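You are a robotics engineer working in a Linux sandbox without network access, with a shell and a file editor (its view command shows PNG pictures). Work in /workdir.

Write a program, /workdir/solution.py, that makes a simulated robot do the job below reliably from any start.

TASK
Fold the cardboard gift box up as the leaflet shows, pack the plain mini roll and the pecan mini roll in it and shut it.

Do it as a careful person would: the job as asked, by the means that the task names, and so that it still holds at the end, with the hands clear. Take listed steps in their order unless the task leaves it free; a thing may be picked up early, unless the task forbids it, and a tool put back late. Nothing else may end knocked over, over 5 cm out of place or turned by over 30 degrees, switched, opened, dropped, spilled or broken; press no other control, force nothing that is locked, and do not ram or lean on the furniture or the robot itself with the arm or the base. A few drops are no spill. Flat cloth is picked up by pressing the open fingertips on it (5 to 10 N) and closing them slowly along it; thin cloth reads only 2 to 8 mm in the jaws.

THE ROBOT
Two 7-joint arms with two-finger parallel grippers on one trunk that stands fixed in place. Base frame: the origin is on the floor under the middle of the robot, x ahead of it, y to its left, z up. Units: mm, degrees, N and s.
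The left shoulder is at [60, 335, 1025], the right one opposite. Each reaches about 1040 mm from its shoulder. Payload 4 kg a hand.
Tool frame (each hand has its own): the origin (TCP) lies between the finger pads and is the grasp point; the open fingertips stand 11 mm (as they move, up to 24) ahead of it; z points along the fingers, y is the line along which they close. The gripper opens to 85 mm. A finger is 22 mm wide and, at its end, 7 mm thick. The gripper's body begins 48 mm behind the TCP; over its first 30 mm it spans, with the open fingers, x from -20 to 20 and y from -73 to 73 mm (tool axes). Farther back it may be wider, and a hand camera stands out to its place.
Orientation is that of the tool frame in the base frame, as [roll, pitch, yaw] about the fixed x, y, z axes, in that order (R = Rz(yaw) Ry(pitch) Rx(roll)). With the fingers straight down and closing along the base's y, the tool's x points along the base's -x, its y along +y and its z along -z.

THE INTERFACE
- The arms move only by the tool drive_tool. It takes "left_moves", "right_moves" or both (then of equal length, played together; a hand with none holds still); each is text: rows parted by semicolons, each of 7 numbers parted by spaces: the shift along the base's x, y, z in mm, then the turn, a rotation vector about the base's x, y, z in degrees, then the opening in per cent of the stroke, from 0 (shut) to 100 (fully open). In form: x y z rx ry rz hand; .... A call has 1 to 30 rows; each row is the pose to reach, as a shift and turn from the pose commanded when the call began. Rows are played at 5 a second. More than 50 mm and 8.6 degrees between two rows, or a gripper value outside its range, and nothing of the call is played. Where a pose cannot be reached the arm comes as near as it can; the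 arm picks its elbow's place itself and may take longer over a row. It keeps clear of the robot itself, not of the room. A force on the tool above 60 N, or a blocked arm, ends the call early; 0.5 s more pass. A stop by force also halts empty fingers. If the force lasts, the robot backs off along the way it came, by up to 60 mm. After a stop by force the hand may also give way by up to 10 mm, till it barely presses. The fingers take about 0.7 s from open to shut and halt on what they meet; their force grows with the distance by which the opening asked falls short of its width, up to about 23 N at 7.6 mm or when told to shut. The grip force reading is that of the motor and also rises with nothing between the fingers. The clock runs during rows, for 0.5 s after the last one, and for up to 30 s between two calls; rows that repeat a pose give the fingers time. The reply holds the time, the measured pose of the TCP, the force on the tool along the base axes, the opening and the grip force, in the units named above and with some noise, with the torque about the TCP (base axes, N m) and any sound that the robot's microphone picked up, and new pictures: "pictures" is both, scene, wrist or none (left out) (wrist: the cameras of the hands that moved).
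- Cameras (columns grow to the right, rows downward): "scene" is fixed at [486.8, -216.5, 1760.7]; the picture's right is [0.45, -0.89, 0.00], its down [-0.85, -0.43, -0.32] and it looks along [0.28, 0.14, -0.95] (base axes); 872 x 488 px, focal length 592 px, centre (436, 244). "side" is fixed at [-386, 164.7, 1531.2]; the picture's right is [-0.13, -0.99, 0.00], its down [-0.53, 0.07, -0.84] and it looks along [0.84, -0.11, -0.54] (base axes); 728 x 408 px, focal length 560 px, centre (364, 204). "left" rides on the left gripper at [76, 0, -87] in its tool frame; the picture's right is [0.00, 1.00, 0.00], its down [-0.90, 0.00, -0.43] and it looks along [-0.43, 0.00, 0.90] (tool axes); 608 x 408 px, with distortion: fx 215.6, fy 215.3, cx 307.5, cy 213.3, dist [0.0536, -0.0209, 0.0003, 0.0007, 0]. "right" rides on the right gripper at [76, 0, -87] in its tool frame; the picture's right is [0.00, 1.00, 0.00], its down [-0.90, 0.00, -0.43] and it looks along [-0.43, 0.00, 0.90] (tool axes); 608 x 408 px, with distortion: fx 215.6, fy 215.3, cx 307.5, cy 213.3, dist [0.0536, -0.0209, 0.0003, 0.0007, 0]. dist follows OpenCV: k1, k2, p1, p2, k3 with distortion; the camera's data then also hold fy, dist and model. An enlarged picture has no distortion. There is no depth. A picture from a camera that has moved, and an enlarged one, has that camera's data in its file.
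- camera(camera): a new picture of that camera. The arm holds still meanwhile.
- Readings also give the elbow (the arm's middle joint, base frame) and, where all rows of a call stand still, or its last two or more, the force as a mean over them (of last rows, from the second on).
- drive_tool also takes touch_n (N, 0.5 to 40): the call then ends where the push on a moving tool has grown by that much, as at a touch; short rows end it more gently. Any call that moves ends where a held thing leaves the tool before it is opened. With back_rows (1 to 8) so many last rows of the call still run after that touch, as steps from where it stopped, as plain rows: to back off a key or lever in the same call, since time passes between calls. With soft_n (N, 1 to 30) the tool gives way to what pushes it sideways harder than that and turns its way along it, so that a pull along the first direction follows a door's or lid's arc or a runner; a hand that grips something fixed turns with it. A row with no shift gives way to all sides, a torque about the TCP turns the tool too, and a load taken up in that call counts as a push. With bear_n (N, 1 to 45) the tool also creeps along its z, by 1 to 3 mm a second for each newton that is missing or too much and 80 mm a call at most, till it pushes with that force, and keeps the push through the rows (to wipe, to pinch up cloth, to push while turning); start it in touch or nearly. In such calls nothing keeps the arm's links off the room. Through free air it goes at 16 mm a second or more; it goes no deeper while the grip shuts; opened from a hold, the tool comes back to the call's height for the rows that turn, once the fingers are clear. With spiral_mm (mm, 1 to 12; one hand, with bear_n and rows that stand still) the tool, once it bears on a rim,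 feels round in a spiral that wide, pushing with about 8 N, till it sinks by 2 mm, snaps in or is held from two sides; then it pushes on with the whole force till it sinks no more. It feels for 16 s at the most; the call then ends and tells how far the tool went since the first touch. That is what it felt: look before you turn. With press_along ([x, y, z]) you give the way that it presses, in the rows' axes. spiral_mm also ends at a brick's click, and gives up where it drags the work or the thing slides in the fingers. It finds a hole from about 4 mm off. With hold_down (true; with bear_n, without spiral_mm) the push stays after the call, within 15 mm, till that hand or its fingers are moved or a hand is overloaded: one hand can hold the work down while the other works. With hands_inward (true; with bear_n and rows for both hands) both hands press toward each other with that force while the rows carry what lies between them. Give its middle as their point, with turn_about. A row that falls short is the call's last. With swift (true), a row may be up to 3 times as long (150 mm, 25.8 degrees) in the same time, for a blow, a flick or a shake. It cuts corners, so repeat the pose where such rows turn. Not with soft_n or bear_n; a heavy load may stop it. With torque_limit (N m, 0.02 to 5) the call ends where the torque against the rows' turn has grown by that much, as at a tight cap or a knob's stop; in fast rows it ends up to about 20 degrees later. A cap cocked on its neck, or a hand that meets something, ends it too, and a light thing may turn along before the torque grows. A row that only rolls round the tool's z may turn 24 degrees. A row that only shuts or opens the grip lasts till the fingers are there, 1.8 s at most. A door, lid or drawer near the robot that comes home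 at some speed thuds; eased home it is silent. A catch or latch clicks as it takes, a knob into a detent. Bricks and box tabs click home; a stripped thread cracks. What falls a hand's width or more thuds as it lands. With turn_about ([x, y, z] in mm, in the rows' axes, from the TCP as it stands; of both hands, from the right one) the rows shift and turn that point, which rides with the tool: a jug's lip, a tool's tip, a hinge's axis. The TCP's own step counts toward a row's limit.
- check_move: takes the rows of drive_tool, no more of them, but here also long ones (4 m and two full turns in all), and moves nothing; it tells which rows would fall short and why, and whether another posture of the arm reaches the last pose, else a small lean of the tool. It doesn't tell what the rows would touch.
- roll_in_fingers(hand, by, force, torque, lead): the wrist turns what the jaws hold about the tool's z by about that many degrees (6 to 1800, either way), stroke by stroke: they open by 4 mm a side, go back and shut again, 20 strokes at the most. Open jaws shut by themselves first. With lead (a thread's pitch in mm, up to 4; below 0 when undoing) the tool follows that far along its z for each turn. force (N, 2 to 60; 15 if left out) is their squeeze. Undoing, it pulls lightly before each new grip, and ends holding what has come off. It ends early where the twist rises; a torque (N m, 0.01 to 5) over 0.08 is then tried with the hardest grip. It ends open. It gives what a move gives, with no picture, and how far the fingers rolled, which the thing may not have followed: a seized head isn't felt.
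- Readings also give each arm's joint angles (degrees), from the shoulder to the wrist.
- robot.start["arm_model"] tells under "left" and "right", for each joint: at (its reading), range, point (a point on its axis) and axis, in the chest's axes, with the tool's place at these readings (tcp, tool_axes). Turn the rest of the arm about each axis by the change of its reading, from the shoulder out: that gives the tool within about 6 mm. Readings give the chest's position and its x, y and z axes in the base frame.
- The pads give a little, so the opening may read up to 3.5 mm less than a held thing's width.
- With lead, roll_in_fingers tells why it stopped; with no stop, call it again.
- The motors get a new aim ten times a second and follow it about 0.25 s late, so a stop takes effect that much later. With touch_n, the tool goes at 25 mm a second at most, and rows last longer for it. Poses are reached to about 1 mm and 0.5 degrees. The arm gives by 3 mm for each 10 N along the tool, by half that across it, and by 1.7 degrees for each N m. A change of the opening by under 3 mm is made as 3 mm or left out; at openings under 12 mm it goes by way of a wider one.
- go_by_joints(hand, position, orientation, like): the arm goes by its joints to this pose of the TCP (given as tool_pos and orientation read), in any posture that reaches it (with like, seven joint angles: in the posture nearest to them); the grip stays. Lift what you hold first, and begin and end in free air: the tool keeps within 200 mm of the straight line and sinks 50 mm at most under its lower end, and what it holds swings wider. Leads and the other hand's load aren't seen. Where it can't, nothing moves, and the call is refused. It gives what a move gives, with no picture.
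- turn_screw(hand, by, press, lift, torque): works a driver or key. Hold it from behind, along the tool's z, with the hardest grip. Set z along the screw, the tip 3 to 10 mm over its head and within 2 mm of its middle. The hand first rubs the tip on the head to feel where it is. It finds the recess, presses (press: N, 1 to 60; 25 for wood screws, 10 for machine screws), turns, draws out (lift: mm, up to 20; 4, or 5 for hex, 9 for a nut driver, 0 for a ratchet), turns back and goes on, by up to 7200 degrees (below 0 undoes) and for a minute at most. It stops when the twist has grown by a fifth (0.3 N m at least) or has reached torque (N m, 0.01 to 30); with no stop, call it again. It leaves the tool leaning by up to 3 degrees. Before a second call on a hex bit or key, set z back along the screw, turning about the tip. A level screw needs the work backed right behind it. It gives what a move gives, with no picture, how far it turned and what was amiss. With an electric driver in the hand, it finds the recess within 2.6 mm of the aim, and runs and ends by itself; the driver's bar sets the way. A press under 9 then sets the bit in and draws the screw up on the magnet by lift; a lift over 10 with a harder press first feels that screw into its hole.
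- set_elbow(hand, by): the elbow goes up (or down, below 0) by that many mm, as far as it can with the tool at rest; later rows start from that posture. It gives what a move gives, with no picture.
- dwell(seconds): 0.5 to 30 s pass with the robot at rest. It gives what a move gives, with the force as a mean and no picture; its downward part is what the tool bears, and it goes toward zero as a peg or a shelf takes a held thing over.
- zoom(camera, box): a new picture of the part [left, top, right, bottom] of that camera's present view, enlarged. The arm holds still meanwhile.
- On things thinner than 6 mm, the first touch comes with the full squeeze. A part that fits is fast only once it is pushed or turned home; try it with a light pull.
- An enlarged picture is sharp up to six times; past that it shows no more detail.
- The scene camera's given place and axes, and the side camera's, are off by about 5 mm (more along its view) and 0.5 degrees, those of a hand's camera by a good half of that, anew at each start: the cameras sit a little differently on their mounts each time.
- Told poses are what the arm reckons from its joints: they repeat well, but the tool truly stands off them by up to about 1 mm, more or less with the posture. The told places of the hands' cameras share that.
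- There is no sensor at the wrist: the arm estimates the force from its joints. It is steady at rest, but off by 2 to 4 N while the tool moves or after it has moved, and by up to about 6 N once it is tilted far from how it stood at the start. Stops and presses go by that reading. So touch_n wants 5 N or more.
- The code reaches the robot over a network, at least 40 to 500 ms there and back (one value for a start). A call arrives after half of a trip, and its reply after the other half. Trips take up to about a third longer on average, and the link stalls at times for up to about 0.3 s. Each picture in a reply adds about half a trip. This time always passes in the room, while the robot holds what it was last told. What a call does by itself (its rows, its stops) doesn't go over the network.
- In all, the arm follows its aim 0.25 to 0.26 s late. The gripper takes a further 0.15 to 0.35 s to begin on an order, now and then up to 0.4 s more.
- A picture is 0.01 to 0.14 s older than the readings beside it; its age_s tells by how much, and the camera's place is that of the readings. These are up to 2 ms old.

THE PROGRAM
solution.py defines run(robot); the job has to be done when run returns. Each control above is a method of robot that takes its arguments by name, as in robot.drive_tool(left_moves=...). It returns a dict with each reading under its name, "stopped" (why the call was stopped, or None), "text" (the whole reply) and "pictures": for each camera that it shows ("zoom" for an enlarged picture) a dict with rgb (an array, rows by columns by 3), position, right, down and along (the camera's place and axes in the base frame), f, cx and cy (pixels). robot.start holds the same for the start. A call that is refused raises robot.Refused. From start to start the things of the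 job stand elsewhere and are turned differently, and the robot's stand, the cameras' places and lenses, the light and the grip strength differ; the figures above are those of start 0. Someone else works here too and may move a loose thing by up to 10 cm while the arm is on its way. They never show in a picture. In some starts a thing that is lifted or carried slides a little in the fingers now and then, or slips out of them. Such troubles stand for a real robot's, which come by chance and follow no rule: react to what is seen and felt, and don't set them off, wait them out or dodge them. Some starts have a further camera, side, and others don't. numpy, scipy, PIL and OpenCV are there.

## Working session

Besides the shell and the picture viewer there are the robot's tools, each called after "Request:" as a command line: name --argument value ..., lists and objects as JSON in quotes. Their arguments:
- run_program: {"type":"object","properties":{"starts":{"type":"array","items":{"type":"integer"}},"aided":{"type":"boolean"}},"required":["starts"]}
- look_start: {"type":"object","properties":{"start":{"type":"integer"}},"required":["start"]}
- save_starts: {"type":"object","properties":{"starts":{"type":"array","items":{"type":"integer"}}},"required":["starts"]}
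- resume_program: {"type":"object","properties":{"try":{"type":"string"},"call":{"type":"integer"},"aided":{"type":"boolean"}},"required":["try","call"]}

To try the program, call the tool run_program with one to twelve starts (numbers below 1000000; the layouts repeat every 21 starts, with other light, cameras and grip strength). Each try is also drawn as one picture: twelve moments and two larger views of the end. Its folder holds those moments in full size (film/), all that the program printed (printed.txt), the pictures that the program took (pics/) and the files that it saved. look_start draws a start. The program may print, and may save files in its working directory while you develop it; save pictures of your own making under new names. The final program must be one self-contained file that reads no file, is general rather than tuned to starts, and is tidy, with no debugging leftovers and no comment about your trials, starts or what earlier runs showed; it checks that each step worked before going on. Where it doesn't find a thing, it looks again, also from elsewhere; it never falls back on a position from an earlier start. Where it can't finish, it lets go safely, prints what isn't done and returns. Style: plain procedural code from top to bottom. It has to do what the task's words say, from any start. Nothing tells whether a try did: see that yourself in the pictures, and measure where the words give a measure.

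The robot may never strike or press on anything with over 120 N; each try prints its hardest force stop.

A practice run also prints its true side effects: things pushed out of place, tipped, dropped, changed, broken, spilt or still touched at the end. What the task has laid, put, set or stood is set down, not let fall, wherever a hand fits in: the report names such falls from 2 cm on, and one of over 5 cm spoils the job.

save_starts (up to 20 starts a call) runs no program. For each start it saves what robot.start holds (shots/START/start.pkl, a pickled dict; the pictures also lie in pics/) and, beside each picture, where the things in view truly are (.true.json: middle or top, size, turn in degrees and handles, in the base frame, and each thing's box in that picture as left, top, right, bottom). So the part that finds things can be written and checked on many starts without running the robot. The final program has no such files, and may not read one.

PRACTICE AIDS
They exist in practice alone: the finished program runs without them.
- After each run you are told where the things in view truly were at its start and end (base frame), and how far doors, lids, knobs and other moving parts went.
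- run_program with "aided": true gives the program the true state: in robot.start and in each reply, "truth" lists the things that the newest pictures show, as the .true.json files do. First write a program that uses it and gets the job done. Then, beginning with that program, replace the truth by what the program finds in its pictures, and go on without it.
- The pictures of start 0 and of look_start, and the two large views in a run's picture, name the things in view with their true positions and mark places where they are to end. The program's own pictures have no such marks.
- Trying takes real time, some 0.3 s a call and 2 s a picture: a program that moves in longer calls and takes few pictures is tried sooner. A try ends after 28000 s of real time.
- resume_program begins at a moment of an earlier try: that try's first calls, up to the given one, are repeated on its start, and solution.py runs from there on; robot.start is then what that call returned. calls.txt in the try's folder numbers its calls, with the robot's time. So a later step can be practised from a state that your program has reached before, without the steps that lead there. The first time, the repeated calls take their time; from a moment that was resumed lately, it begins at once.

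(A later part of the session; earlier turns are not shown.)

```bash
cd /workdir; cat lib/d_sight.py
```

```text
# ---------------------------------------------------------------- looking closely

# The line of sight, in the tool frame, about which a hand's camera sees most past the fingers.
SIGHT = aim((76, 0, -87), (-0.22, 0, 1), Y)


def look_at(point, distance, hands=HANDS, unlike=(), wide=None):
    """View a point with a hand's camera, held otherwise than for some earlier views and with its width one way."""
    options = []
    for hand, lean, spin in itertools.product(hands, (0, 15, 30, 45), range(0, 360, 30)):
        pose = (shift(*point) @ turn(np.cross(Z, SHOULDER[hand] - point), lean) @ turn(Z, spin)
                @ aim((0, 0, distance), -Z, Y) @ np.linalg.inv(SIGHT))
        cost = strain(hand, [pose], STROKE, obstacles()) + lean / 25
        cost += np.linalg.norm((pose - state["aim"][hand])[:3, 3]) / 600
        cost += 0 if wide is None else 1.5 * (1 - abs(pose[:3, 1] @ wide))
        cost += sum(4 * max(0, 0.3 + view["axes"][0] @ pose[:3, 1]) for view in unlike)
        options.append((cost, hand, pose))
    for _, hand, pose in sorted(options, key=lambda option: option[0])[:4]:
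        try:
            travel(hand, pose, STROKE)
            return look(hand)
        except Trouble:
            continue
    raise Trouble("no camera gets a view of the work")


def hulls(view, box, folds):
    """The outline of each panel in a view."""
    return [hull(view, carry(box @ panel_pose(name, folds), [(x, y, z) for x, y in PANELS[name][3] for z in (0, CARD)]))
            for name in PANELS]


def not_table(view):
    """For each pixel: down to -1 where it shows the table, and up to 1 where it shows something else."""
    return (np.clip((-0.13 - view["blue"]) / 0.06, -1, 1) * (view["clear"] > 0.99)).astype(np.float32)


def floor_plan(view):
    """For each pixel: where its ray meets the table's plane, and whether that is on the table and past the leaflet."""
    rows, columns = np.indices(view["clear"].shape)
    spots = onto_table(view, np.dstack([*((np.dstack([columns, rows]) - view["centre"]) / view["f"]).transpose(2, 0, 1),
                                        np.ones(rows.shape)]) @ view["axes"])
    leaflet = painted(rows.shape, hull(view, carry(flat_pose(*state["leaflet"]), LEAFLET * 1.1)))
    return spots, (look_up("inside", spots) > 12) & (leaflet == 0)


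def evidence(view):
    """For each pixel: up to 1 where it shows card in front of open table, and down to -1 where it shows the table."""
    if "evidence" not in view:
        (spots, ground), card = floor_plan(view), not_table(view)
        view["evidence"] = np.where(card < 0, card, card * (view["blue"] > -0.45) * ground * (look_up("free", spots) > 12))
    return view["evidence"]


def grain(view):
    """About how many millimetres of the table a pixel spans."""
    return (view["position"][2] - TABLE) / view["f"]


def overlap(views, box, folds):
    """How much card less how much table, in square centimetres, the carton's silhouette covers in some views."""
    return sum(covered(evidence(view), *hulls(view, box, folds)) * (grain(view) / 10) ** 2 for view in views)


NEIGHBOURS = np.mgrid[-1:2, -1:2, -1:2].reshape(3, -1).T


def displaced(views, box):
    """Whether some views are explained clearly better by a carton that stands a little aside."""
    scores = [overlap(views, flat_pose(*place), state["folds"]) for place in place_of(box) + NEIGHBOURS * (12, 12, 4)]
    return max(scores) > overlap(views, box, state["folds"]) + 5


def seek_carton(views):
    """The pose, some way round the last one, in which the carton's silhouette best covers the card in some views."""
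    def score(place):
        return overlap(views, flat_pose(*place), state["folds"])

    starts = place_of(state["box"]) + np.mgrid[-120:121:40, -120:121:40, -40:41:20].reshape(3, -1).T
    return flat_pose(*max((refine(score, start, (16, 16, 6)) for start in sorted(starts, key=score)[-2:]),
                          key=lambda fit: fit[0])[1])


def merit(views, box, folds):
    """How well some views are explained by a carton, less how far its folds are from those expected."""
    return overlap(views, box, folds) - sum(abs(angle - fold(name)) for name, angle in folds.items()) / 40


def scan_folds(views, box):
    """The folds that best explain some views, trying each group of free panels at all angles."""
    groups = [("back wall", "lid"), ("flap",), ("left wing",), ("right wing",), ("front wall", "inner wall")]
    tray = [("wall top", "inner wall")] + [(name,) for name in TRAY if "side" in name or "ear" in name]
    folds = state["folds"]
    for group in groups + tray:
        if group in tray and locked(folds):
            break
        options = [{**folds, **dict(zip(group, angles))} for angles in itertools.product(range(0, 101, 10), repeat=len(group))]
        best = max(options, key=lambda option: merit(views, box, option))
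        if merit(views, box, best) > merit(views, box, folds) + (25 if "front wall" in group and locked(folds) else 1.5):
            folds = best
    # A front wall that has been rolled over stays upright only if its tabs hold it.
    held = folds.get("front wall", 0) > 80 and folds.get("wall top", 0) + folds.get("inner wall", 0) > 90
    return {**folds, **ROLLED_OVER} if held else folds


def beyond(polygon, pixels):
    """How far pixels lie outside a convex outline."""
    sides = np.roll(polygon, -1, 0) - polygon
    normals = sides[:, ::-1] * (1, -1) / (np.linalg.norm(sides, axis=1, keepdims=True) + 1e-9)
    return (pixels @ normals.T - (polygon * normals).sum(1)).max(1)


def edge_points(name):
    """Points along a panel's edges on both its faces, and the way each edge runs."""
    corners, points, runs = np.array(PANELS[name][3], float), [], []
    for first, second in zip(corners, np.roll(corners, 1, 0)):
        count = max(1, int(np.linalg.norm(second - first) / 5))
        for part, z in itertools.product((np.arange(count) + 0.5) / count, (0, CARD)):
            points.append((*(first + part * (second - first)), z))
            runs.append((*unit(second - first), 0))
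    return np.array(points), np.array(runs)


EDGES = {name: edge_points(name) for name in PANELS}
EDGE_OWNERS = np.concatenate([[k] * len(EDGES[name][0]) for k, name in enumerate(PANELS)])


def edges_at(box, folds, onward=0):
    return np.concatenate([carry(box @ panel_pose(name, folds), points + onward * runs)
                           for name, (points, runs) in EDGES.items()])


def silhouette(view, box, folds):
    """The edge points on the carton's silhouette in a view: their numbers, pixels and outward normals."""
    (pixels, depths), ahead = project(view, edges_at(box, folds)), project(view, edges_at(box, folds, 1))[0]
    outlines = hulls(view, box, folds)
    normals = (ahead - pixels)[:, ::-1] * (1, -1) / (np.linalg.norm(ahead - pixels, axis=1, keepdims=True) + 1e-9)
    middles = np.array([polygon.mean(0) for polygon in outlines])[EDGE_OWNERS]
    normals *= np.sign(((pixels - middles) * normals).sum(1, keepdims=True))
    clearance = np.min([beyond(polygon, pixels + gap * normals) - gap for polygon in outlines for gap in (1, 4)], 0)
    chosen = np.flatnonzero((clearance > -0.4) & (depths > 40) & (sample(view["clear"], pixels[None])[0] > 0.99))
    return chosen, pixels[chosen], normals[chosen]


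def match_edges(view, box, folds, reach):
    """The silhouette's points near which card meets table: their numbers, that pixel, and their normals."""
    chosen, pixels, normals = silhouette(view, box, folds)
    if not len(chosen):
        return chosen, pixels, normals
    offsets = np.arange(-reach - 3, reach + 3.1, 0.5)
    lines = pixels[:, None] + offsets[:, None] * normals[:, None]
    blue, clear = sample(view["blue"], lines), sample(view["clear"], lines) > 0.99
    level = np.clip(np.percentile(blue, 20), -0.45, -0.2) / 2
    table, card = (np.cumsum(clear & side, 1) for side in (blue > level, blue <= level))
    steps = (table[:, 12:] - table[:, 6:-6] == 6) & (card[:, 6:-6] - card[:, :-12] == 6)
    nearest = np.where(steps, abs(offsets[6:-6]), np.inf).argmin(1)
    found, good = pixels + (offsets[6:-6][nearest, None] + 0.25) * normals, steps.any(1)
    return chosen[good], found[good], normals[good]


def agreement(view, box, folds):
    """The share of the silhouette that a view bears out, of the part about which it tells anything."""
    _, pixels, normals = silhouette(view, box, folds)
    gap = max(3.5, 3 / grain(view))
    inner, outer = sample(evidence(view), np.array([pixels - gap * normals, pixels + gap * normals]))
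    right, wrong = (outer < -0.5) & (inner > 0), (inner < -0.5) | (outer > 0.5)
    return right.sum() / (right.sum() + wrong.sum() + 3)


def fit_carton(views, box, folds, doubts, slack=20, cameras=()):
    """Fit the carton's silhouette to views: its pose, the folds that are in doubt by so many degrees, and the
    errors of some cameras."""
    start = np.r_[place_of(box), [folds.get(name, 0) for name in doubts], [0] * 6 * len(cameras)]
    spread = np.r_[slack, slack, slack / 3, list(doubts.values()), [3, 3, 4, 0.35, 0.35, 0.35] * len(cameras)]

    def unpack(values):
        errors = dict(zip(cameras, values[3 + len(doubts):].reshape(-1, 6)))
        return (flat_pose(*values[:3]), {**folds, **dict(zip(doubts, values[3:]))},
                [corrected(view, errors[view["camera"]]) for view in views] if cameras else views, errors)

    def misses(values, matches):
        box, folds, views, _ = unpack(values)
        points = edges_at(box, folds)
        return np.concatenate([((project(view, points[chosen])[0] - found) * normals).sum(1)
                               for view, (chosen, found, normals) in zip(views, matches)])

    values = start
    for reach in (14, 10, 7, 5, 4, 3):
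        now = unpack(values)
        matches = [match_edges(view, *now[:2], reach) for view in now[2]]
        for _ in range(2):
            errors = misses(values, matches)
            slopes = np.column_stack([(misses(values + step, matches) - errors) * 100 for step in np.eye(len(start)) / 100])
            weighted = slopes.T / (1 + (4 * errors / reach) ** 2) / 9
            values = values - np.linalg.solve(weighted @ slopes + np.diag(spread ** -2.0),
                                              weighted @ errors + (values - start) / spread ** 2)
    return unpack(values)


def doubts(folds, degrees):
    """How far each fold may be off; those of a locked tray, and those not yet made, hardly at all."""
    return {name: degrees if abs(folds.get(name, 0)) > 8 and not (locked(folds) and name in TRAY) else 1
            for name in PANELS if name != "base"}


def recognise(scene, close):
    """Work out from two views how the carton stands and is folded. Tells whether they bear that out."""
    views, boxes, fits = [scene, close], [state["box"]], []
    if displaced(views, state["box"]):
        boxes += list(seek_carton(views) @ np.array([shift(y=y) for y in (0, -30, 30)]))
    for box in boxes:
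        box = fit_carton([close], box, state["folds"], doubts(state["folds"], 4), slack=4)[0]
        folds = scan_folds(views, box)
        fits.append(fit_carton([close], box, folds, doubts(folds, 8))[:2])
    box, folds = max(fits, key=lambda fit: merit(views, *fit))
    sure = agreement(close, box, folds) > 0.8
    state.update(box=box, folds=folds if sure else state["folds"])
    return sure


# ---------------------------------------------------------------- finding the rolls
# A roll's frame lies at its middle, with x along it.

# Each roll's paper band: its tint and half its width.
BANDS = {"plain": ((0.25, -0.29), 16), "pecan": ((0.0, -0.62), 14)}
BOARD = 8.0
BOARD_TOP = np.array([(x, y, BOARD) for x in range(-160, 161, 40) for y in (-35, 35)])
SKIN_X, SKIN_ANGLE = (part.ravel() for part in np.meshgrid(np.arange(-61, 62, 2), np.radians(np.arange(0, 360, 10))))
SKIN_NORMALS = np.c_[0 * SKIN_X, np.cos(SKIN_ANGLE), np.sin(SKIN_ANGLE)]
SKIN = SKIN_NORMALS * ROLL / 2 + np.outer(SKIN_X, X)


def roll_marks(view, name):
    """For each pixel, from -1 to 1: how like a roll's band (with its white print) it is, and how like its cake.

    The cake's pale underside, which has the colour of the board, counts a little.
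    """
    if name not in view:
        like = {kind: np.clip((0.22 - np.linalg.norm(view["tint"] - tint, axis=2)) / 0.08, -1, 1)
                for kind, (tint, _) in BANDS.items()}
        band = np.maximum(like[name], np.minimum(like["plain"], 0))
        cake = np.interp(view["tint"] @ (1, -1), (0.6, 0.82, 1.2, 1.5), (-1, 0.3, 0.3, 1))
        view[name] = [(mark * (view["clear"] > 0.99)).astype(np.float32) for mark in (band, cake)]
    return view[name]


def roll_match(view, name, roll):
    """How well a roll's band and its cake, each 1 at best, are seen where a pose puts them."""
    points = carry(roll, SKIN)
    rays = view["position"] - points
    facing = np.maximum((SKIN_NORMALS @ roll[:3, :3].T * rays).sum(1) / np.linalg.norm(rays, axis=1), 0)
    pixels, banded = project(view, points)[0][None], abs(SKIN_X) < BANDS[name][1]
    return np.array([np.average(sample(mark, pixels)[0], weights=facing * part + 1e-9)
                     for mark, part in zip(roll_marks(view, name), (banded, ~banded))])


def fit_roll(view, name, roll, height):
    """The pose, near a given one and so high over the table, that best fits a roll in a view."""
    def posed(place):
        return shift(z=height + ROLL[2] / 2) @ flat_pose(*place)

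    return posed(refine(lambda place: roll_match(view, name, posed(place)).sum(), place_of(roll), (4, 4, 4))[1])


def band_offset(view, name, roll):
    """How far along itself a roll lies from a pose, by the edges of its band; 0 if they do not show."""
    places, offsets = np.arange(-42, 42.1, 0.5), np.arange(-16, 16.1, 0.5)
    top = carry(roll, [[(x, y, ROLL[2] / 2 - 1) for x in places] for y in (-8, 0, 8)])
    cake = np.clip((sample(view["tint"], project(view, top)[0]).mean(0) @ (1, -1) - 0.9) / 0.25, -1, 1)
    past_edge = abs(places - offsets[:, None]) - BANDS[name][1]
    contrast = (np.sign(past_edge) * (abs(past_edge) < 10)) @ cake / 40
    return offsets[contrast.argmax()] if contrast.max() > 1.3 else 0.0


def spot_roll(view, name):
    """The pose of a roll that a view shows anywhere on the table, or None."""
    band, cake = (cv2.blur(sample(mark, project(view, MAP + ROLL[2] * Z)[0]), (3, 3)) for mark in roll_marks(view, name))
    spots = MAP[(band > 0) & (distance_to(cake > 0.2) < 30) & (state["inside"] > 0)][:1500]
    if not len(spots):
        return None
    poses = np.concatenate([flat_pose(*spots[:, :2].T, yaw) for yaw in range(0, 180, 10)])
    middle, *ends = (sample(mark, cells(carry(poses, [(x, y, 0) for x in places for y in (-9, 0, 9)]))).mean(1)
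                     for mark, places in ((band, (-6, 6)), (cake, (-50, -38, -26)), (cake, (26, 38, 50))))
    roll = fit_roll(view, name, poses[np.argmax(middle + np.min(ends, 0) + np.mean(ends, 0))], BOARD)
    beside = carry(roll, [(x, y, -ROLL[2] / 2) for x in range(-50, 51, 10) for y in (-27, 27)])
    if in_tray(roll):
        roll = fit_roll(view, name, roll, CARD)
    elif np.mean(sample(view["blue"], project(view, beside)[0][None]) < -0.2) < 0.75:
        roll = fit_roll(view, name, roll, 0)
    around = carry(roll, [(x, y, 0) for x in (-75, -50, -25, 0, 25, 50, 75) for y in ((-12, 12) if abs(x) > 60 else (-32, 32))])
    alone = np.mean(sample(evidence(view), project(view, around)[0][None]) < -0.5) > 0.4
    return roll if (roll_match(view, name, roll) > (0.35, -0.1 if alone or in_tray(roll) else 0.3)).all() else None


def in_tray(roll):
    """Whether a roll lies with both its ends inside the carton's walls."""
    ends = carry(np.linalg.inv(state["box"]) @ roll, [(-ROLL[0] / 2, 0, 0), (ROLL[0] / 2, 0, 0)])
    return bool((abs(ends[:, :2]) < (84, 50)).all())


def on_board(roll):
    return roll[2, 3] > TABLE + ROLL[2] / 2 + BOARD - 1


def note_roll(name, roll):
    """Remember where a roll lies: in the carton, or where the hands and the carton have to keep off it."""
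    state["blocks"].pop(name, None)
    state["packed"].pop(name, None)
    if in_tray(roll):
        state["packed"][name] = np.linalg.inv(state["box"]) @ roll
    else:
        state["blocks"][name] = (roll, -ROLL / 2, ROLL / 2)
        corners = carry(roll, ROLL / 2 * [(-1, -1, 0), (-1, 1, 0), (1, 1, 0), (1, -1, 0)])
        state["free"] = np.minimum(state["free"], distance_to(painted(MAP.shape, cells(corners))))


def map_rolls(views):
    """Note each roll as the first of some views that shows it has it."""
    for name in BANDS:
        for view in views:
            roll = spot_roll(view, name)
            if roll is not None:
                note_roll(name, roll)
                break


# ---------------------------------------------------------------- keeping track

def table_views():
    """Views of the table, one after another: from the fixed cameras, and then from the hands."""
    let_go()
    for camera in sorted(set(state["robot"].start["pictures"]) - set(HANDS)):
        yield look(camera)
    for x, y in itertools.product((500, 800), (-150, 200, -500)):
        with suppress(Trouble):
            yield look_at(np.array([x, y, TABLE]), 450)


def calibrate():
    """Learn from views of the flat blank how the cameras really sit. Tells whether the views agree."""
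    views = []
    for hand in HANDS:
        own = []
        for distance in (340, 250, 180):
            with suppress(Trouble):
                own.append(look_at(carry(state["box"], (0, 45, 0)), distance, [hand], own))
        park(hand)
        views += own
    state["box"] = seek_carton(views)
    box, _, views, errors = fit_carton([*views, look("scene")], state["box"], {}, {}, cameras=(*HANDS, "scene"))
    if min(agreement(view, box, {}) for view in views) < 0.75:
        return False
    state.update(box=box, lenses=errors)
    return True


def survey():
    """Map the room, from more views each time that it does not come out, and set the cameras right."""
    if map_room([as_view(picture, camera) for camera, picture in state["robot"].start["pictures"].items()]):
        state["rest"] = {hand: choose_rest(hand) for hand in HANDS}
    for least in (1, 3, 6):
        views = []
        for view in table_views():
            views.append(view)
            if len(views) >= least and map_room(views):
                map_rolls(views)
                if calibrate():
                    return
                break
    raise Trouble("the flat blank is not to be found")


def inspect():
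    """With the hands off it, find out how the carton stands and is folded, and where the other things are."""
    closes = []
    for _ in range(4):
        let_go()
        scene = look("scene")
        box = seek_carton([scene]) if displaced([scene], state["box"]) else state["box"]
        rim = rim_points(state["folds"], 30)
        closes.append(look_at(carry(box, (rim.min(0) + rim.max(0)) / 2), 300, unlike=closes[-1:], wide=box[:3, 1]))
        if recognise(scene, closes[-1]):
            map_things([scene])
            map_rolls([closes[-1], scene] if locked(state["folds"]) else [scene])
            return
    raise Trouble("the carton is not to be recognised")


def glance(hand):
    """Correct the carton's pose by a hand's camera, and make sure that it has not been moved."""
    views = [look(hand), look("scene")]
    box = fit_carton(views[:1], state["box"], state["folds"], doubts(state["folds"], 3), slack=4)[0]
    if displaced(views, box):
        raise Trouble("the carton is not where it was")
    state["box"] = box


def find_roll(name):
    """Look for a roll from afar and then from close by."""
    for view in table_views():
        roll = spot_roll(view, name)
        if roll is not None:
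            roll = spot_roll(look_at(roll[:3, 3], 230), name)
        if roll is not None:
            note_roll(name, roll)
            return roll
    raise Trouble("the %s roll is not to be found" % name)


def find_board(*guesses):
    """The pose of the serving board, near one of some guesses."""
    views = []
    for _ in range(3):
        view = look_at(np.mean(guesses, 0)[:3, 3], 320, unlike=views[-1:], wide=guesses[0][:3, 0])
        ground = floor_plan(view)[1] & (painted(view["clear"].shape, *hulls(view, state["box"], state["folds"])) == 0)
        weights = np.minimum(not_table(view), ground)

        def shape(place):
            return hull(view, carry(flat_pose(*place), BOARD_TOP))

        area, place = max((refine(lambda place: covered(weights, shape(place)), place_of(guess), (24, 24, 8), 5)
                           for guess in guesses), key=lambda fit: fit[0])
        if area > 0.7 * cv2.contourArea(shape(place)):
            return flat_pose(*place)
        views.append(view)
    raise Trouble("the serving board is not to be found")


def check_roll(name, roll, hand):
    """A roll's pose as the hand over it sees it, if it has not been moved."""
    view = look(hand)
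    seen = fit_roll(view, name, roll, roll[2, 3] - TABLE - ROLL[2] / 2)
    if (roll_match(view, name, seen) < (0.3, -0.1)).any() or np.linalg.norm(place_of(np.linalg.inv(roll) @ seen)) > 14:
        raise Trouble("the %s roll is not where it was" % name)
    return seen
```

```bash
cd /workdir; cat lib/e_plan.py
```

```text
# ---------------------------------------------------------------- who does what, and where
# A stroke is a list of (pose in the box frame, opening); a way of doing a step is a list of strokes.

def rim_points(folds, spacing):
    """Points along the edges of all the panels."""
    points = []
    for name in PANELS:
        corners = outline(name, folds)
        points += [np.linspace(a, b, 1 + int(np.linalg.norm(b - a) / spacing), endpoint=False)
                   for a, b in zip(corners, np.roll(corners, 1, 0))]
    return np.concatenate(points)


def above(pose, height):
    """The same pose with its fingertips at least at a height over the table."""
    return shift(z=max(0, height - carry(pose, (0, 0, tip(0)))[2])) @ pose


def hover(pose):
    return above(pose, carton_top() + 35)


def fingertip(point, azimuth, lean, roll):
    """The pose in which the shut fingers rest on a point with their lower edge, and lean towards an azimuth."""
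    edge = PAD / 2 if roll % 180 == 0 else 7
    return shift(*point) @ turn(Z, azimuth) @ turn(Y, lean) @ aim((-edge, 0, tip(0)), -Z, Y) @ turn(Z, roll)


def holds(points, *stages, azimuths=range(0, 360, 30), rolls=(0, 180)):
    """Poses (box frame) in which a shut fingertip presses on one of the points and clears the card, as it is folded
    now or at each of some stages."""
    card = cKDTree(np.concatenate([rim_points({**state["folds"], **stage}, 6) for stage in stages or [{}]]))
    poses = [fingertip(*choice) for choice in itertools.product(points, azimuths, (30, 45), rolls)]
    rooms = (card.query(carry(np.array(poses), HAND_BALLS[2:, :3]))[0] - HAND_BALLS[2:, 3]).min(1)
    return [[pose] for pose, room in zip(poses, rooms) if room > (2 if rooms.max() > 2 else rooms.max() - 4)]


def both_rolls(ways):
    """Each way as it is, and with the hand rolled half round."""
    return [[[(pose @ roll, opening) for pose, opening in stroke] for stroke in way]
            for way in ways for roll in (np.eye(4), HALF_TURN)]


def leaning(way, degrees):
    """A way with the hand leaning along the box's x, about its fingertips."""
    return [[(turn(Y, degrees, carry(pose, (0, 0, tip(opening)))) @ pose, opening) for pose, opening in stroke]
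            for stroke in way]


def sketch(way):
    """A few poses, with their openings, that stand for a whole way."""
    steps = [(hover(way[0][0][0]), way[0][0][1])]
    for stroke in way:
        steps += [stroke[k] for k in np.unique(np.linspace(0, len(stroke) - 1, 2 + len(stroke) // 6).astype(int))]
    return [np.array(part) for part in zip(*steps, (hover(steps[-1][0]), steps[-1][1]))]


def footing(boxes, ground, folds):
    """What it costs for the carton to stand at each pose: off other things and the lane that is kept for the serving
    board, with the ground points on the table."""
    free, lane = (look_up(name, carry(boxes, rim_points(folds, 30))).min(-1) for name in ("free", "lane"))
    inside = look_up("inside", carry(boxes, [(x, y, 0) for x, y in ground + PANELS["base"][3]])).min(-1)
    return shortfall((free - 2) / 25) + shortfall((lane - 45) / 50) + shortfall((inside + 5) / 20)


def placings():
    """The carton's pose and others that it could be given, with a first guess of what getting there costs."""
    x, y, yaw = place_of(state["box"])
    if handles():
        grid = np.mgrid[250:875:25, -550:575:25, 0:360:15]
    else:
        grid = np.mgrid[x - 210:x + 211:15, y - 210:y + 211:15, yaw:yaw + 0.5]
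    places = np.vstack([(x, y, yaw), grid.reshape(3, -1).T])
    costs = (2 if handles() else 4) + np.hypot(places[:, 0] - x, places[:, 1] - y) / 300 + abs(wrapped(places[:, 2] - yaw)) / 150
    costs[0] = 0
    return flat_pose(*places.T), costs


def crowding(hand, runs, poses, openings, count=None):
    """What it costs for the other arm to be at each of its runs of poses while a hand is at its own."""
    gaps = arm_gap(balls(OTHER[hand], runs)[..., :count, :], balls(hand, poses, openings)[..., :count, :])
    return shortfall((gaps - 8) / 50)


def best_help(hand, box, runs, beside, first):
    """The cost and the run of poses with which the other hand best helps a hand that is at some poses."""
    costs = strain(OTHER[hand], box @ runs)
    good = costs < IMPOSSIBLE
    if good.any():
        costs[good] += crowding(hand, box @ runs[good, first:], box @ beside[0], beside[1])
    return costs.min(), runs[costs.argmin(), 1:]


def choose(ways, presses, then, ground, hands):
    """The cheapest plan: where the carton stands and how it gets there, who works, which way, and who helps how."""
    boxes, costs = placings()
    costs += footing(boxes, ground, state["folds"])
    boxes, costs = boxes[costs < IMPOSSIBLE], costs[costs < IMPOSSIBLE]
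    sketches, helps, options = [sketch(way) for way in ways], [[] for _ in ways], []
    for k, way in enumerate(ways):
        floor = 0
        for runs, beside, first in [(presses, sketches[k], 1)] * bool(presses) + [
                (runs, way[stroke][-1], 0) for runs, stroke in then]:
            runs = np.array([[hover(run[0]), *run] for run in runs])
            tight = crowding("left", runs[:, first:], *beside, len(HAND_BALLS))
            helps[k].append((runs[tight < IMPOSSIBLE], beside, first))
            floor += tight.min()
        for hand in hands:
            bounds = costs + floor + joint_strain(hand, boxes[:, None] @ sketches[k][0])
            options += [(bounds[n], n, hand, k) for n in np.flatnonzero(bounds < IMPOSSIBLE)]
    best, slides = {"cost": IMPOSSIBLE + 4}, {}
    for bound, n, hand, k in sorted(options)[:8000]:
        if bound >= best["cost"] - 0.5:
            break
        parts, chosen = [costs[n], strain(hand, boxes[n] @ sketches[k][0], sketches[k][1])], []
        for task in helps[k]:
            if max(parts) < IMPOSSIBLE and sum(parts) < best["cost"]:
                cost, run = best_help(hand, boxes[n], *task)
                parts.append(cost)
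                chosen.append(run)
        if max(parts) < IMPOSSIBLE and sum(parts) < best["cost"]:
            if n not in slides:
                slides[n] = (0, None) if np.allclose(boxes[n], state["box"]) else best_slide(boxes[n])
            if slides[n][0] < IMPOSSIBLE and sum(parts) + slides[n][0] < best["cost"]:
                best = {"cost": sum(parts) + slides[n][0], "slide": slides[n][1], "hand": hand, "way": ways[k],
                        "runs": chosen}
    if "hand" not in best:
        raise Trouble("there is no place where the hands can do this")
    return best


# ---------------------------------------------------------------- moving the carton

def pinch_at(point, across):
    """Fingers down, with their tips at a point and closing along a direction."""
    return aim(point, -Z, across) @ shift(z=-tip(0))


def handles():
    """Poses (box frame) in which a hand can hold a side wall."""
    return [turn(X, lean, np.array([0, 0, 26.0])) @ pinch_at((84 * s, 0, 26), X) @ turn(Z, roll)
            for side, s in SIDES.items() if fold(side + " side") > 75
            for lean in (0, 25, -25) for roll in (0, 180)]


def best_slide(goal):
    """The cost and the (hand, grasp, poses of the carton) of the best way to slide the carton to a pose."""
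    start = place_of(state["box"])
    spin = wrapped(yaw_of(goal) - start[2])
    grasps = np.array(handles() or [turn(Z, roll) @ aim((0, 20, CARD + tip(STROKE)), -Z, Y) for roll in range(0, 360, 60)])
    rim = rim_points(state["folds"], 20)
    least = min(10, look_up("free", carry(np.array([state["box"], goal]), rim)).min() - 3)
    spots = sorted(start[:2] + np.mgrid[-240:241:60, -240:241:60].reshape(2, -1).T,
                   key=lambda spot: np.linalg.norm(spot - start[:2]) + np.linalg.norm(spot - goal[:2, 3]))
    best = (IMPOSSIBLE, None)
    for spot, angle in itertools.product([None, *spots], (spin, spin - 360 * np.sign(spin))):
        end = np.array([*goal[:2, 3], start[2] + angle])
        stops = [start, end] if spot is None else [start, np.r_[spot, start[2]], np.r_[spot, end[2]], end]
        places = np.concatenate([np.linspace(a, b, 2 + int(np.linalg.norm((b - a) / (25, 25, 6))))[1:]
                                 for a, b in zip(stops, stops[1:])])
        boxes = flat_pose(*np.vstack([start, places]).T)
        cost = len(places) / 100
        if cost > best[0] - 0.5 or look_up("inside", carry(boxes, [(0, 30, 0)])).min() < 25 \
                or look_up("free", carry(boxes, rim)).min() < least:
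            continue
        for hand in HANDS:
            costs = cost + strain(hand, boxes[np.linspace(0, len(places), 8).astype(int)] @ grasps[:, None], 30)
            if costs.min() < best[0]:
                best = (costs.min(), (hand, grasps[costs.argmin()], boxes))
    return best


def slide(hand, grasp, boxes):
    """Slide the carton over the table, by a wall or, while it has none, under two fingertips."""
    walled, opening = bool(handles()), 18 if locked(state["folds"]) else 38
    park(OTHER[hand])
    arrive(hand, grasp, opening if walled else STROKE)
    work(hand, shift(z=6) @ grasp, grasp)
    if walled:
        pinch(hand, "the wall")
    move(hand, *boxes @ shift(z=1.5 if walled else -5) @ grasp, step=30 if walled else 12)
    state["box"] = boxes[-1]
    if walled:
        work(hand, grasp)
        grip(hand, opening)
    inspect()


# ---------------------------------------------------------------- working on the carton

def work(hand, *poses, **options):
    """Move a hand through poses given in the box frame."""
    move(hand, *[state["box"] @ pose for pose in poses], **options)


def play(hand, *strokes):
    for stroke in strokes:
        work(hand, *[pose for pose, _ in stroke], opening=[opening for _, opening in stroke])


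def pinch(hand, what):
    """Shut the fingers, and make sure that there is card between them."""
    grip(hand, 0)
    if width(hand) < 1.2:
        raise Trouble("the fingers missed " + what)


def arrive(hand, pose, opening):
    """Bring a hand over a pose in the box frame, and look again at where the carton is."""
    travel(hand, state["box"] @ hover(pose), opening)
    state["busy"].add(hand)
    glance(hand)
    work(hand, hover(pose))


def press_on(hand, pose, newtons):
    """Hold the carton down with a fingertip. Tells whether it has found a footing."""
    arrive(hand, pose, 0)
    work(hand, shift(z=6) @ pose)
    unloaded, spot = force(hand)[2], measured(hand)[:2, 3]
    work(hand, shift(z=-newtons / 4) @ pose, step=5)
    for _ in range(4):
        lack = newtons - (force(hand)[2] - unloaded)
        if lack < 4:
            break
        nudge(hand, (*np.clip(spot - measured(hand)[:2, 3], -3, 3), -min(lack / 2, 6)), step=3)
    state["holder"] = hand
    return force(hand)[2] - unloaded > 8


def arrange(ways, presses=(), then=(), ground=(), hands=HANDS):
    """Plan a step, and put the carton where it can be done."""
    step = steps_left()[:1]
    for _ in range(5):
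        plan = choose(ways, presses, then, list(ground), hands)
        if plan["slide"] is None:
            return plan
        slide(*plan["slide"])
        if steps_left()[:1] != step:
            raise Trouble("the carton is folded otherwise than it seemed")
    raise Trouble("the carton does not go where it is needed")


def prepare(ways, presses=(), newtons=0, ground=(), then=()):
    """Arrange a step, set the holding hand down and bring the working one up.

    Each of then is a choice of runs for the other hand, and the stroke after which it makes one of them.
    """
    plan = arrange(both_rolls(ways), presses, then, ground)
    hand, way = plan["hand"], plan["way"]
    park(hand if presses else OTHER[hand])
    if presses:
        press_on(OTHER[hand], plan["runs"][0][0], newtons)
    arrive(hand, *way[0][0])
    return hand, way, *plan["runs"][1:]


def withdraw(hand):
    """Raise a hand until its fingertips are over the carton's top, and park it."""
    lack = TABLE + carton_top() + 25 - carry(state["aim"][hand], (0, 0, tip(0)))[2]
    if lack > 0 and hand in state["busy"]:
        with suppress(Trouble):
            nudge(hand, lack * Z)
    state["busy"].discard(hand)
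    if hand == state["holder"]:
        state["holder"] = None
    park(hand)


def let_go():
    """Take both hands off the carton, the holding one last."""
    for hand in sorted(HANDS, key=lambda hand: (hand not in state["busy"], hand == state["holder"])):
        withdraw(hand)
```

```bash
cd /workdir; cat lib/f_ops.py
```

```text
# ---------------------------------------------------------------- folding
# Folded card springs back by about two fifths, so each panel is bent past its place and kept there a while.

def jaws(outer, inner, z):
    """Fingers down, with the faces of their pads at two places along the box and their tips at a height."""
    return aim((0, (outer + inner) / 2, z + tip(inner - outer)), -Z, Y), inner - outer


def placed(pose, strokes):
    return [[(pose @ part, opening) for part, opening in stroke] for stroke in strokes]


def raise_side(side):
    """Lift a side off the table by its edge with one pad, and bend it over."""
    name, s, length, peak = side + " side", SIDES[side], 49.3, 156

    def pad_at(reach, height, opening=70):
        pose = shift(s * (84 + reach), 0, height) @ turn(Y, 3.5 * s) @ aim((0, 0, 0), -Z, s * X)
        return pose @ shift(0, -opening / 2, -tip(opening)), opening

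    def pad_on(angle, opening=70, back=0):
        cos, sin = np.cos(np.radians(angle)), np.sin(np.radians(angle))
        radius = length if angle < 90 else length - 11
        below = np.interp(angle, [30, 60, 80], [4, 8, 11]) if angle < 90 else 0
        return pad_at(radius * cos + 1.5 * sin - 1 + back, 1.5 + radius * sin - 1.5 * cos - below, opening)

    start = fold(name)
    hand, (down, up, upright, over, away) = prepare([[
        [pad_at(length + 7, 6), pad_at(length + 7, -1.5), pad_at(length, -1.5)] if start < 25
        else [pad_at(length + 7, 8), pad_at(length * np.cos(np.radians(start)), length * np.sin(np.radians(start)) - 10)],
        [pad_on(angle) for angle in np.linspace(np.clip(start, 50, 75), 75, 4)],
        [pad_on(angle) for angle in (87, 95, 102)],
        [pad_on(104, opening) for opening in np.linspace(65, 15, 11)]
        + [pad_on(angle, 15) for angle in np.linspace(110, peak, 6)],
        [pad_on(angle, 15) for angle in np.linspace(peak, 100, 4)] + [pad_at(1, length + 8, 15)]]],
        holds([(-45 * s, 0, CARD), (-25 * s, 45, CARD), (-25 * s, -45, CARD)]), 28, [(145 * s, 15), (145 * s, -15)])
    box, anchor = state["box"], measured(OTHER[hand])[:2, 3]
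    inward = -s * box[:3, 0]
    for rise in (32, 24) if start < 8 else (24,) if start < 25 else ():
        play(hand, down[:1])
        work(hand, *[pose for pose, _ in down[1:]], step=4)
        move(hand, *[shift(z=z) @ state["aim"][hand] for z in [0, 0, 0, 0, 0, 2, *range(4, rise, 3)]],
             bear_n=15, press_along=inward.tolist())
        state["aim"][hand] = shift(*(4 * inward)) @ state["aim"][hand]
    if start >= 25:
        play(hand, down)
    for stroke in (up, upright, over):
        state["box"] = shift(*(measured(OTHER[hand])[:2, 3] - anchor)) @ box
        play(hand, stroke)
        if stroke is not over:
            state["aim"][hand] = measured(hand)
    call("dwell", seconds=5)
    play(hand, away)
    state["folds"].update({name: 87, name.replace("side", "front ear"): -12, name.replace("side", "back ear"): -12})


def fold_ear(side, end):
    """Pinch an ear and turn it in."""
    s, e = SIDES[side], 1 if end == "back" else -1
    crease = np.array([84 * s, 58.2 * e, 0])

    def on_ear(angle, opening=0, outward=0):
        return turn(Z * s * e, angle, crease) @ pinch_at(crease + (outward * s, 36 * e, 33), X), opening

    hand, (close, over, back) = prepare([[
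        [on_ear(0, *step) for step in np.linspace((56, 14), (12, 1), 7)] + [on_ear(0, 12)],
        [on_ear(angle) for angle in np.linspace(0, 150, 20)],
        [on_ear(angle) for angle in np.linspace(150, 88, 9)] + [on_ear(88, 24)] * 3]],
        holds([(0, -130 * e, CARD), (-30 * s, -20 * e, CARD)]), 20, [(0, -130 * e)])
    play(hand, close)
    pinch(hand, "the ear")
    play(hand, over)
    call("dwell", seconds=4)
    play(hand, back)
    state["folds"]["%s %s ear" % (side, end)] = 88


# The two long strips: the way they lie, and how far their last crease and their edge are from the base.
STRIPS = {"front wall": (np.eye(4), 55.6, 101.9), "back wall": (HALF_TURN, 162.1, 204.3)}
STRIP_FOOT = np.array([0, -61.6, CARD / 2])


def start_strip(wall):
    """Take the tray by its other end and tip it, so that the table bends a strip up far enough to get under it."""
    side, _, length = STRIPS[wall]
    places = (-48, 48) if wall == "front wall" else (0, -35, 35)
    ways = [placed(side, [[(pinch_at((x, 58, 22), Y), 34)],
                          [(turn(X, angle, STRIP_FOOT * [1, 1, 0]) @ pinch_at((x, 58, 22), Y), 0)
                           for angle in np.linspace(0, 50, 10)]]) for x in places]
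    ground = [tuple(carry(side, (x, -55 - length, 0))[:2]) for x in (-40, 40)]
    hand, (down, tipping) = prepare(ways, ground=ground)
    play(hand, down)
    pinch(hand, "the tray")
    play(hand, tipping)
    call("dwell", seconds=4)
    play(hand, tipping[::-1] + down * 3)
    state["folds"][wall] = 20


def stand_up(wall, depth):
    """Strokes that push a strip upright with one pad and pinch it, so far below its edge."""
    side, _, length = STRIPS[wall]

    def behind_edge(angle, back=0, opening=42):
        y, z = -60.6 - back - length * np.cos(np.radians(angle)), length * np.sin(np.radians(angle))
        pose, opening = jaws(y, y + opening, z - np.interp(angle, (20, 40, 70, 89), (15, 22, 22, 15)))
        return turn(X, np.interp(angle, (20, 70), (30, 0)), np.array([0, y, z])) @ pose, opening

    start = fold(wall)
    return placed(side, [
        [behind_edge(start, 28, 64)] + [behind_edge(angle, 0, opening) for angle, opening in np.linspace((start, 60), (89, 42), 12)],
        [jaws(-63.1, -63.1 + gap, length - below) for gap, below in np.linspace((38, 16), (15, 24), 4)]
        + [jaws(-63.1, -48.1, length - below) for below in np.linspace(24, depth, 4)]
        + [(jaws(-61.6, -61.6, length - depth)[0], 15)]])


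def crease_end(wall, low, tilt):
    """Stand a strip up, pinch its last panel and bend that in by swinging the strip out under it."""
    side, radius, length = STRIPS[wall]
    hinge = STRIP_FOOT + radius * Z

    def pinched(angle, lean, opening=0):
        way = carry(turn(X, 90 - angle, STRIP_FOOT), hinge) - hinge
        return shift(*way) @ turn(X, -lean, hinge) @ jaws(-61.6, -61.6, length - 28)[0], opening

    way = stand_up(wall, 28) + placed(side, [
        [pinched(*step) for step in np.linspace((90, 0), (low, tilt), 14)],
        [pinched(*step) for step in np.linspace((low, tilt), (44, tilt - 20), 5)] + [pinched(44, tilt - 20, 48)] * 3
        + [(pinched(44, tilt - 20)[0] @ shift(z=-34), 48)]])
    points = [(0, 48, CARD), (0, 55, CARD)] if wall == "front wall" else [(x, -22, CARD) for x in (0, -40, 40)]
    presses = holds(points, {}, {wall: 95}) if wall == "back wall" else holds(points)
    hand, (up, close, over, back) = prepare([placed(shift(x), way) for x in (-25, 25)], presses, 28)
    play(hand, up, close)
    pinch(hand, "the " + wall)
    play(hand, over)
    call("dwell", seconds=4)
    play(hand, back)
    state["folds"].update({wall: 44, "inner wall" if wall == "front wall" else "flap": tilt + 24})


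def seat_tabs(hand, top):
    """With one hand's jaws on the rolled-over wall and the other pressing on its top, push till both tabs click."""
    clamp, clicks = state["aim"][hand], state["clicks"]
    withdraw(OTHER[hand])
    for _ in range(5):
        move(hand, *[measured(hand)] * 3, shift(z=6) @ clamp, opening=13)
        if press_on(OTHER[hand], top, 28):
            pinch(hand, "the front wall")
            move(hand, shift(z=-20) @ clamp, step=1.3, may_stop=True)
            call("dwell", seconds=2)
            move(hand, measured(hand))
        if state["clicks"] >= clicks + 2:
            return grip(hand, 30)
        state["holder"] = None
        work(OTHER[hand], hover(top))
        pinch(hand, "the front wall")
    raise Trouble("the tabs do not click home")


def lock_front():
    """Roll the inner wall over the ears between the jaws, and seat its tabs in the base."""
    def on_face(front, top, inner, radius, outer=None):
        folds = {"front wall": front, "wall top": top, "inner wall": inner}
        point = carry(panel_pose("inner wall", folds), (0, -117.2 - radius, 0))
        face = point[1] + 1 - 3.5 * (1 + np.clip((180 - front - top - inner) / 20, -1, 1))
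        return jaws(face - 48 if outer is None else outer, face, point[2])

    def from_outside(front, lean, back=0):
        _, y, z = carry(panel_pose("front wall", {"front wall": front}), (0, -98, 0)) - back * Y
        return turn(X, lean, np.array([0, y, z])) @ jaws(y, y + 42, z)[0], 42

    start = fold("front wall")
    if fold("wall top") + fold("inner wall") < 75:
        way = [[on_face(start - 14, 0, 44, 33)] + [on_face(front, 3, 50, 33) for front in np.linspace(start, 90, 6)],
               [on_face(90, *step) for step in np.linspace((5, 60, 33), (11, 95, 36), 5)]]
    else:
        way = [[from_outside(start, 40, 26)] + [from_outside(front, 40) for front in np.linspace(start, 90, 6)],
               [from_outside(90, lean) for lean in np.linspace(40, 0, 6)]]
    way += [[on_face(90, *step) for step in np.linspace((12, 103, 37, -72), (13, 135, 42, -63), 7)],
            [jaws(-63, -63 + gap, z) for gap, z in np.linspace((24, 17), (14, 15), 4)] + [(jaws(-57, -57, 15)[0], 0)] * 4]
    tops = holds([(x, -57, 55) for x in (-55, 55)], ROLLED_OVER, azimuths=(0, 25, 155, 180, 205, 335), rolls=(90, 270))
    hand, way, (top,) = prepare([placed(shift(x), way) for x in (40, -40)], holds([(0, 48, CARD), (0, 55, CARD)]), 30,
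                                then=[(tops, -1)])
    play(hand, *way)
    state["folds"].update(ROLLED_OVER)
    try:
        seat_tabs(hand, top)
    except Trouble:
        state["folds"].update({"front wall": 50, "wall top": 36, "inner wall": 68})
        raise


def fold_wing(side):
    """One hand stands the lid up and clamps it while the other pushes a wing in."""
    s = SIDES[side]

    def pushing(angle, lean, clear=0):
        cos, sin = np.cos(np.radians(angle)), np.sin(np.radians(angle))
        normal, pose = np.array([s * sin, cos, 0]), turn(X, lean[1]) @ turn(Y, s * lean[0]) @ aim((0, 0, 0), -Z, Y)
        clear += CARD / 2 + abs(normal @ pose[:3, :2]) @ (PAD / 2, 7)
        radius = np.interp(angle, (0, 90, 170), (38, 31, 28))
        point = np.array([79.5 * s, 61.7, 120]) + radius * np.array([s * cos, -sin, 0]) + clear * normal
        return shift(*point) @ pose @ shift(z=-tip(0))

    pushes = [[pose @ roll for pose in [pushing(0, lean, 14 + lean[1] / 2)] + [pushing(angle, lean) for angle in np.linspace(0, 175, 14)]]
              for lean in ((30, 0), (45, 0), (25, 25), (40, 25), (15, 10)) for roll in (np.eye(4), HALF_TURN)]
    ways = [leaning(stand_up("back wall", 59), lean) for lean in (0, -15 * s)]
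    for way in ways:
        easing = [turn(X, -angle, STRIP_FOOT * [1, -1, 1]) @ way[-1][-1][0] for angle in np.linspace(0, 34, 6)]
        way.append([(pose, 0) for pose in easing] + [(easing[-1], 44)] * 3 + [(easing[-1] @ shift(z=-74), 44)])
    presses = holds([(x, -22, CARD) for x in (0, 40 * s)], {}, {"back wall": 95})
    hand, (up, close, back), push = prepare(ways, presses, 24, then=[(pushes, 1)])
    play(hand, up, close)
    pinch(hand, "the lid")
    nudge(hand, -2 * Z)
    state["folds"]["back wall"] = 90
    withdraw(OTHER[hand])
    travel(OTHER[hand], state["box"] @ hover(push[0]), 0)
    state["busy"].add(OTHER[hand])
    work(OTHER[hand], *push[:7])
    work(OTHER[hand], *push[7:])
    nudge(OTHER[hand], np.clip(given(hand) - given(OTHER[hand]), -8, 8) * (1, 1, 0), step=4)
    call("dwell", seconds=5)
    work(OTHER[hand], *push[:6:-1])
    state["folds"][side + " wing"] = 96
    withdraw(OTHER[hand])
    play(hand, back)
    state["folds"]["back wall"] = 44


def shut_lid():
    """With the jaws astride the lid's edge, push the lid over, tuck its flap in and press it home."""
    def on_card(panel, radius, back, slope, flap=0):
        pose = panel_pose(panel, {"back wall": back, "lid": 180 - back - slope, "flap": flap})
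        return carry(pose, (0, PANELS[panel][1][1] + radius, 0))

    def behind(back, slope, lean, opening, off=0):
        angle = np.radians(min(slope, 90 + lean))
        point = on_card("lid", 113, back, slope) + (0, off + 15 * np.cos(angle), -15 * np.sin(angle))
        return turn(X, -lean, point) @ jaws(point[1] - opening, point[1], point[2])[0], opening

    def on_flap(back, slope, flap, opening):
        _, y, z = on_card("flap", 26, back, slope, flap)
        return jaws(y, y + opening, z)

    def on_lid(back, slope, front, lean=0):
        hinge = on_card("lid", 0, back, slope)
        point = np.array([0, front + 64, hinge[2] + (hinge[1] - front - 64) * np.tan(np.radians(slope))])
        return turn(X, -lean, point) @ jaws(front, *point[1:])[0], 64

    start, bent = fold("back wall"), fold("lid")
    way = [[behind(start, 180 - start - bent, 20, 66, 24)]
           + [behind(*step, 20, 62) for step in np.linspace((start, 180 - start - bent), (86, 84), 9)],
           [behind(*step, 62) for step in np.linspace((88, 78, 20), (90, 48, 24), 6)] + [behind(90, 48, 24, 38)] * 3,
           [behind(90, *step, 38) for step in np.linspace((47, 18), (42, 0), 4)],
           [on_flap(*step) for step in np.linspace((88, 39, 62, 42), (85, 34, 72, 64), 6)],
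           [on_flap(*step, 64) for step in np.linspace((83, 32, 76), (83, 23, 109), 9)],
           [on_lid(*step) for step in np.linspace((83, 21, -41.5), (85, 15, -45), 3)],
           [on_lid(*step) for step in np.linspace((85, 12, -50, 0), (90, -2.3, -60, 7), 6)]]
    corners = [[shift(x * s, -63, 52) @ turn(X, 22) @ turn(Y, s * aside) @ aim((-7 * s, -3, tip(0)), -Z, X) @ roll]
               for s in (-1, 1) for x in (40, 50) for aside in (30, 42) for roll in (np.eye(4), HALF_TURN)]
    hand, way = prepare([placed(shift(x), way) for x in (30, -30)], corners, 24)
    unloaded = force(hand)
    for stroke in way:
        for first in range(0, len(stroke), 3):
            play(hand, stroke[first:first + 3])
            if np.linalg.norm(force(hand) - unloaded) > 26:
                raise Trouble("the lid sticks")
    call("dwell", seconds=4)
    home = given(hand)[2] < 5
    state["folds"].update({"back wall": 90, "lid": 90 if home else 70, "flap": 90})
    if not home:
        raise Trouble("the lid does not go home")
    nudge(hand, 15 * Z)
```

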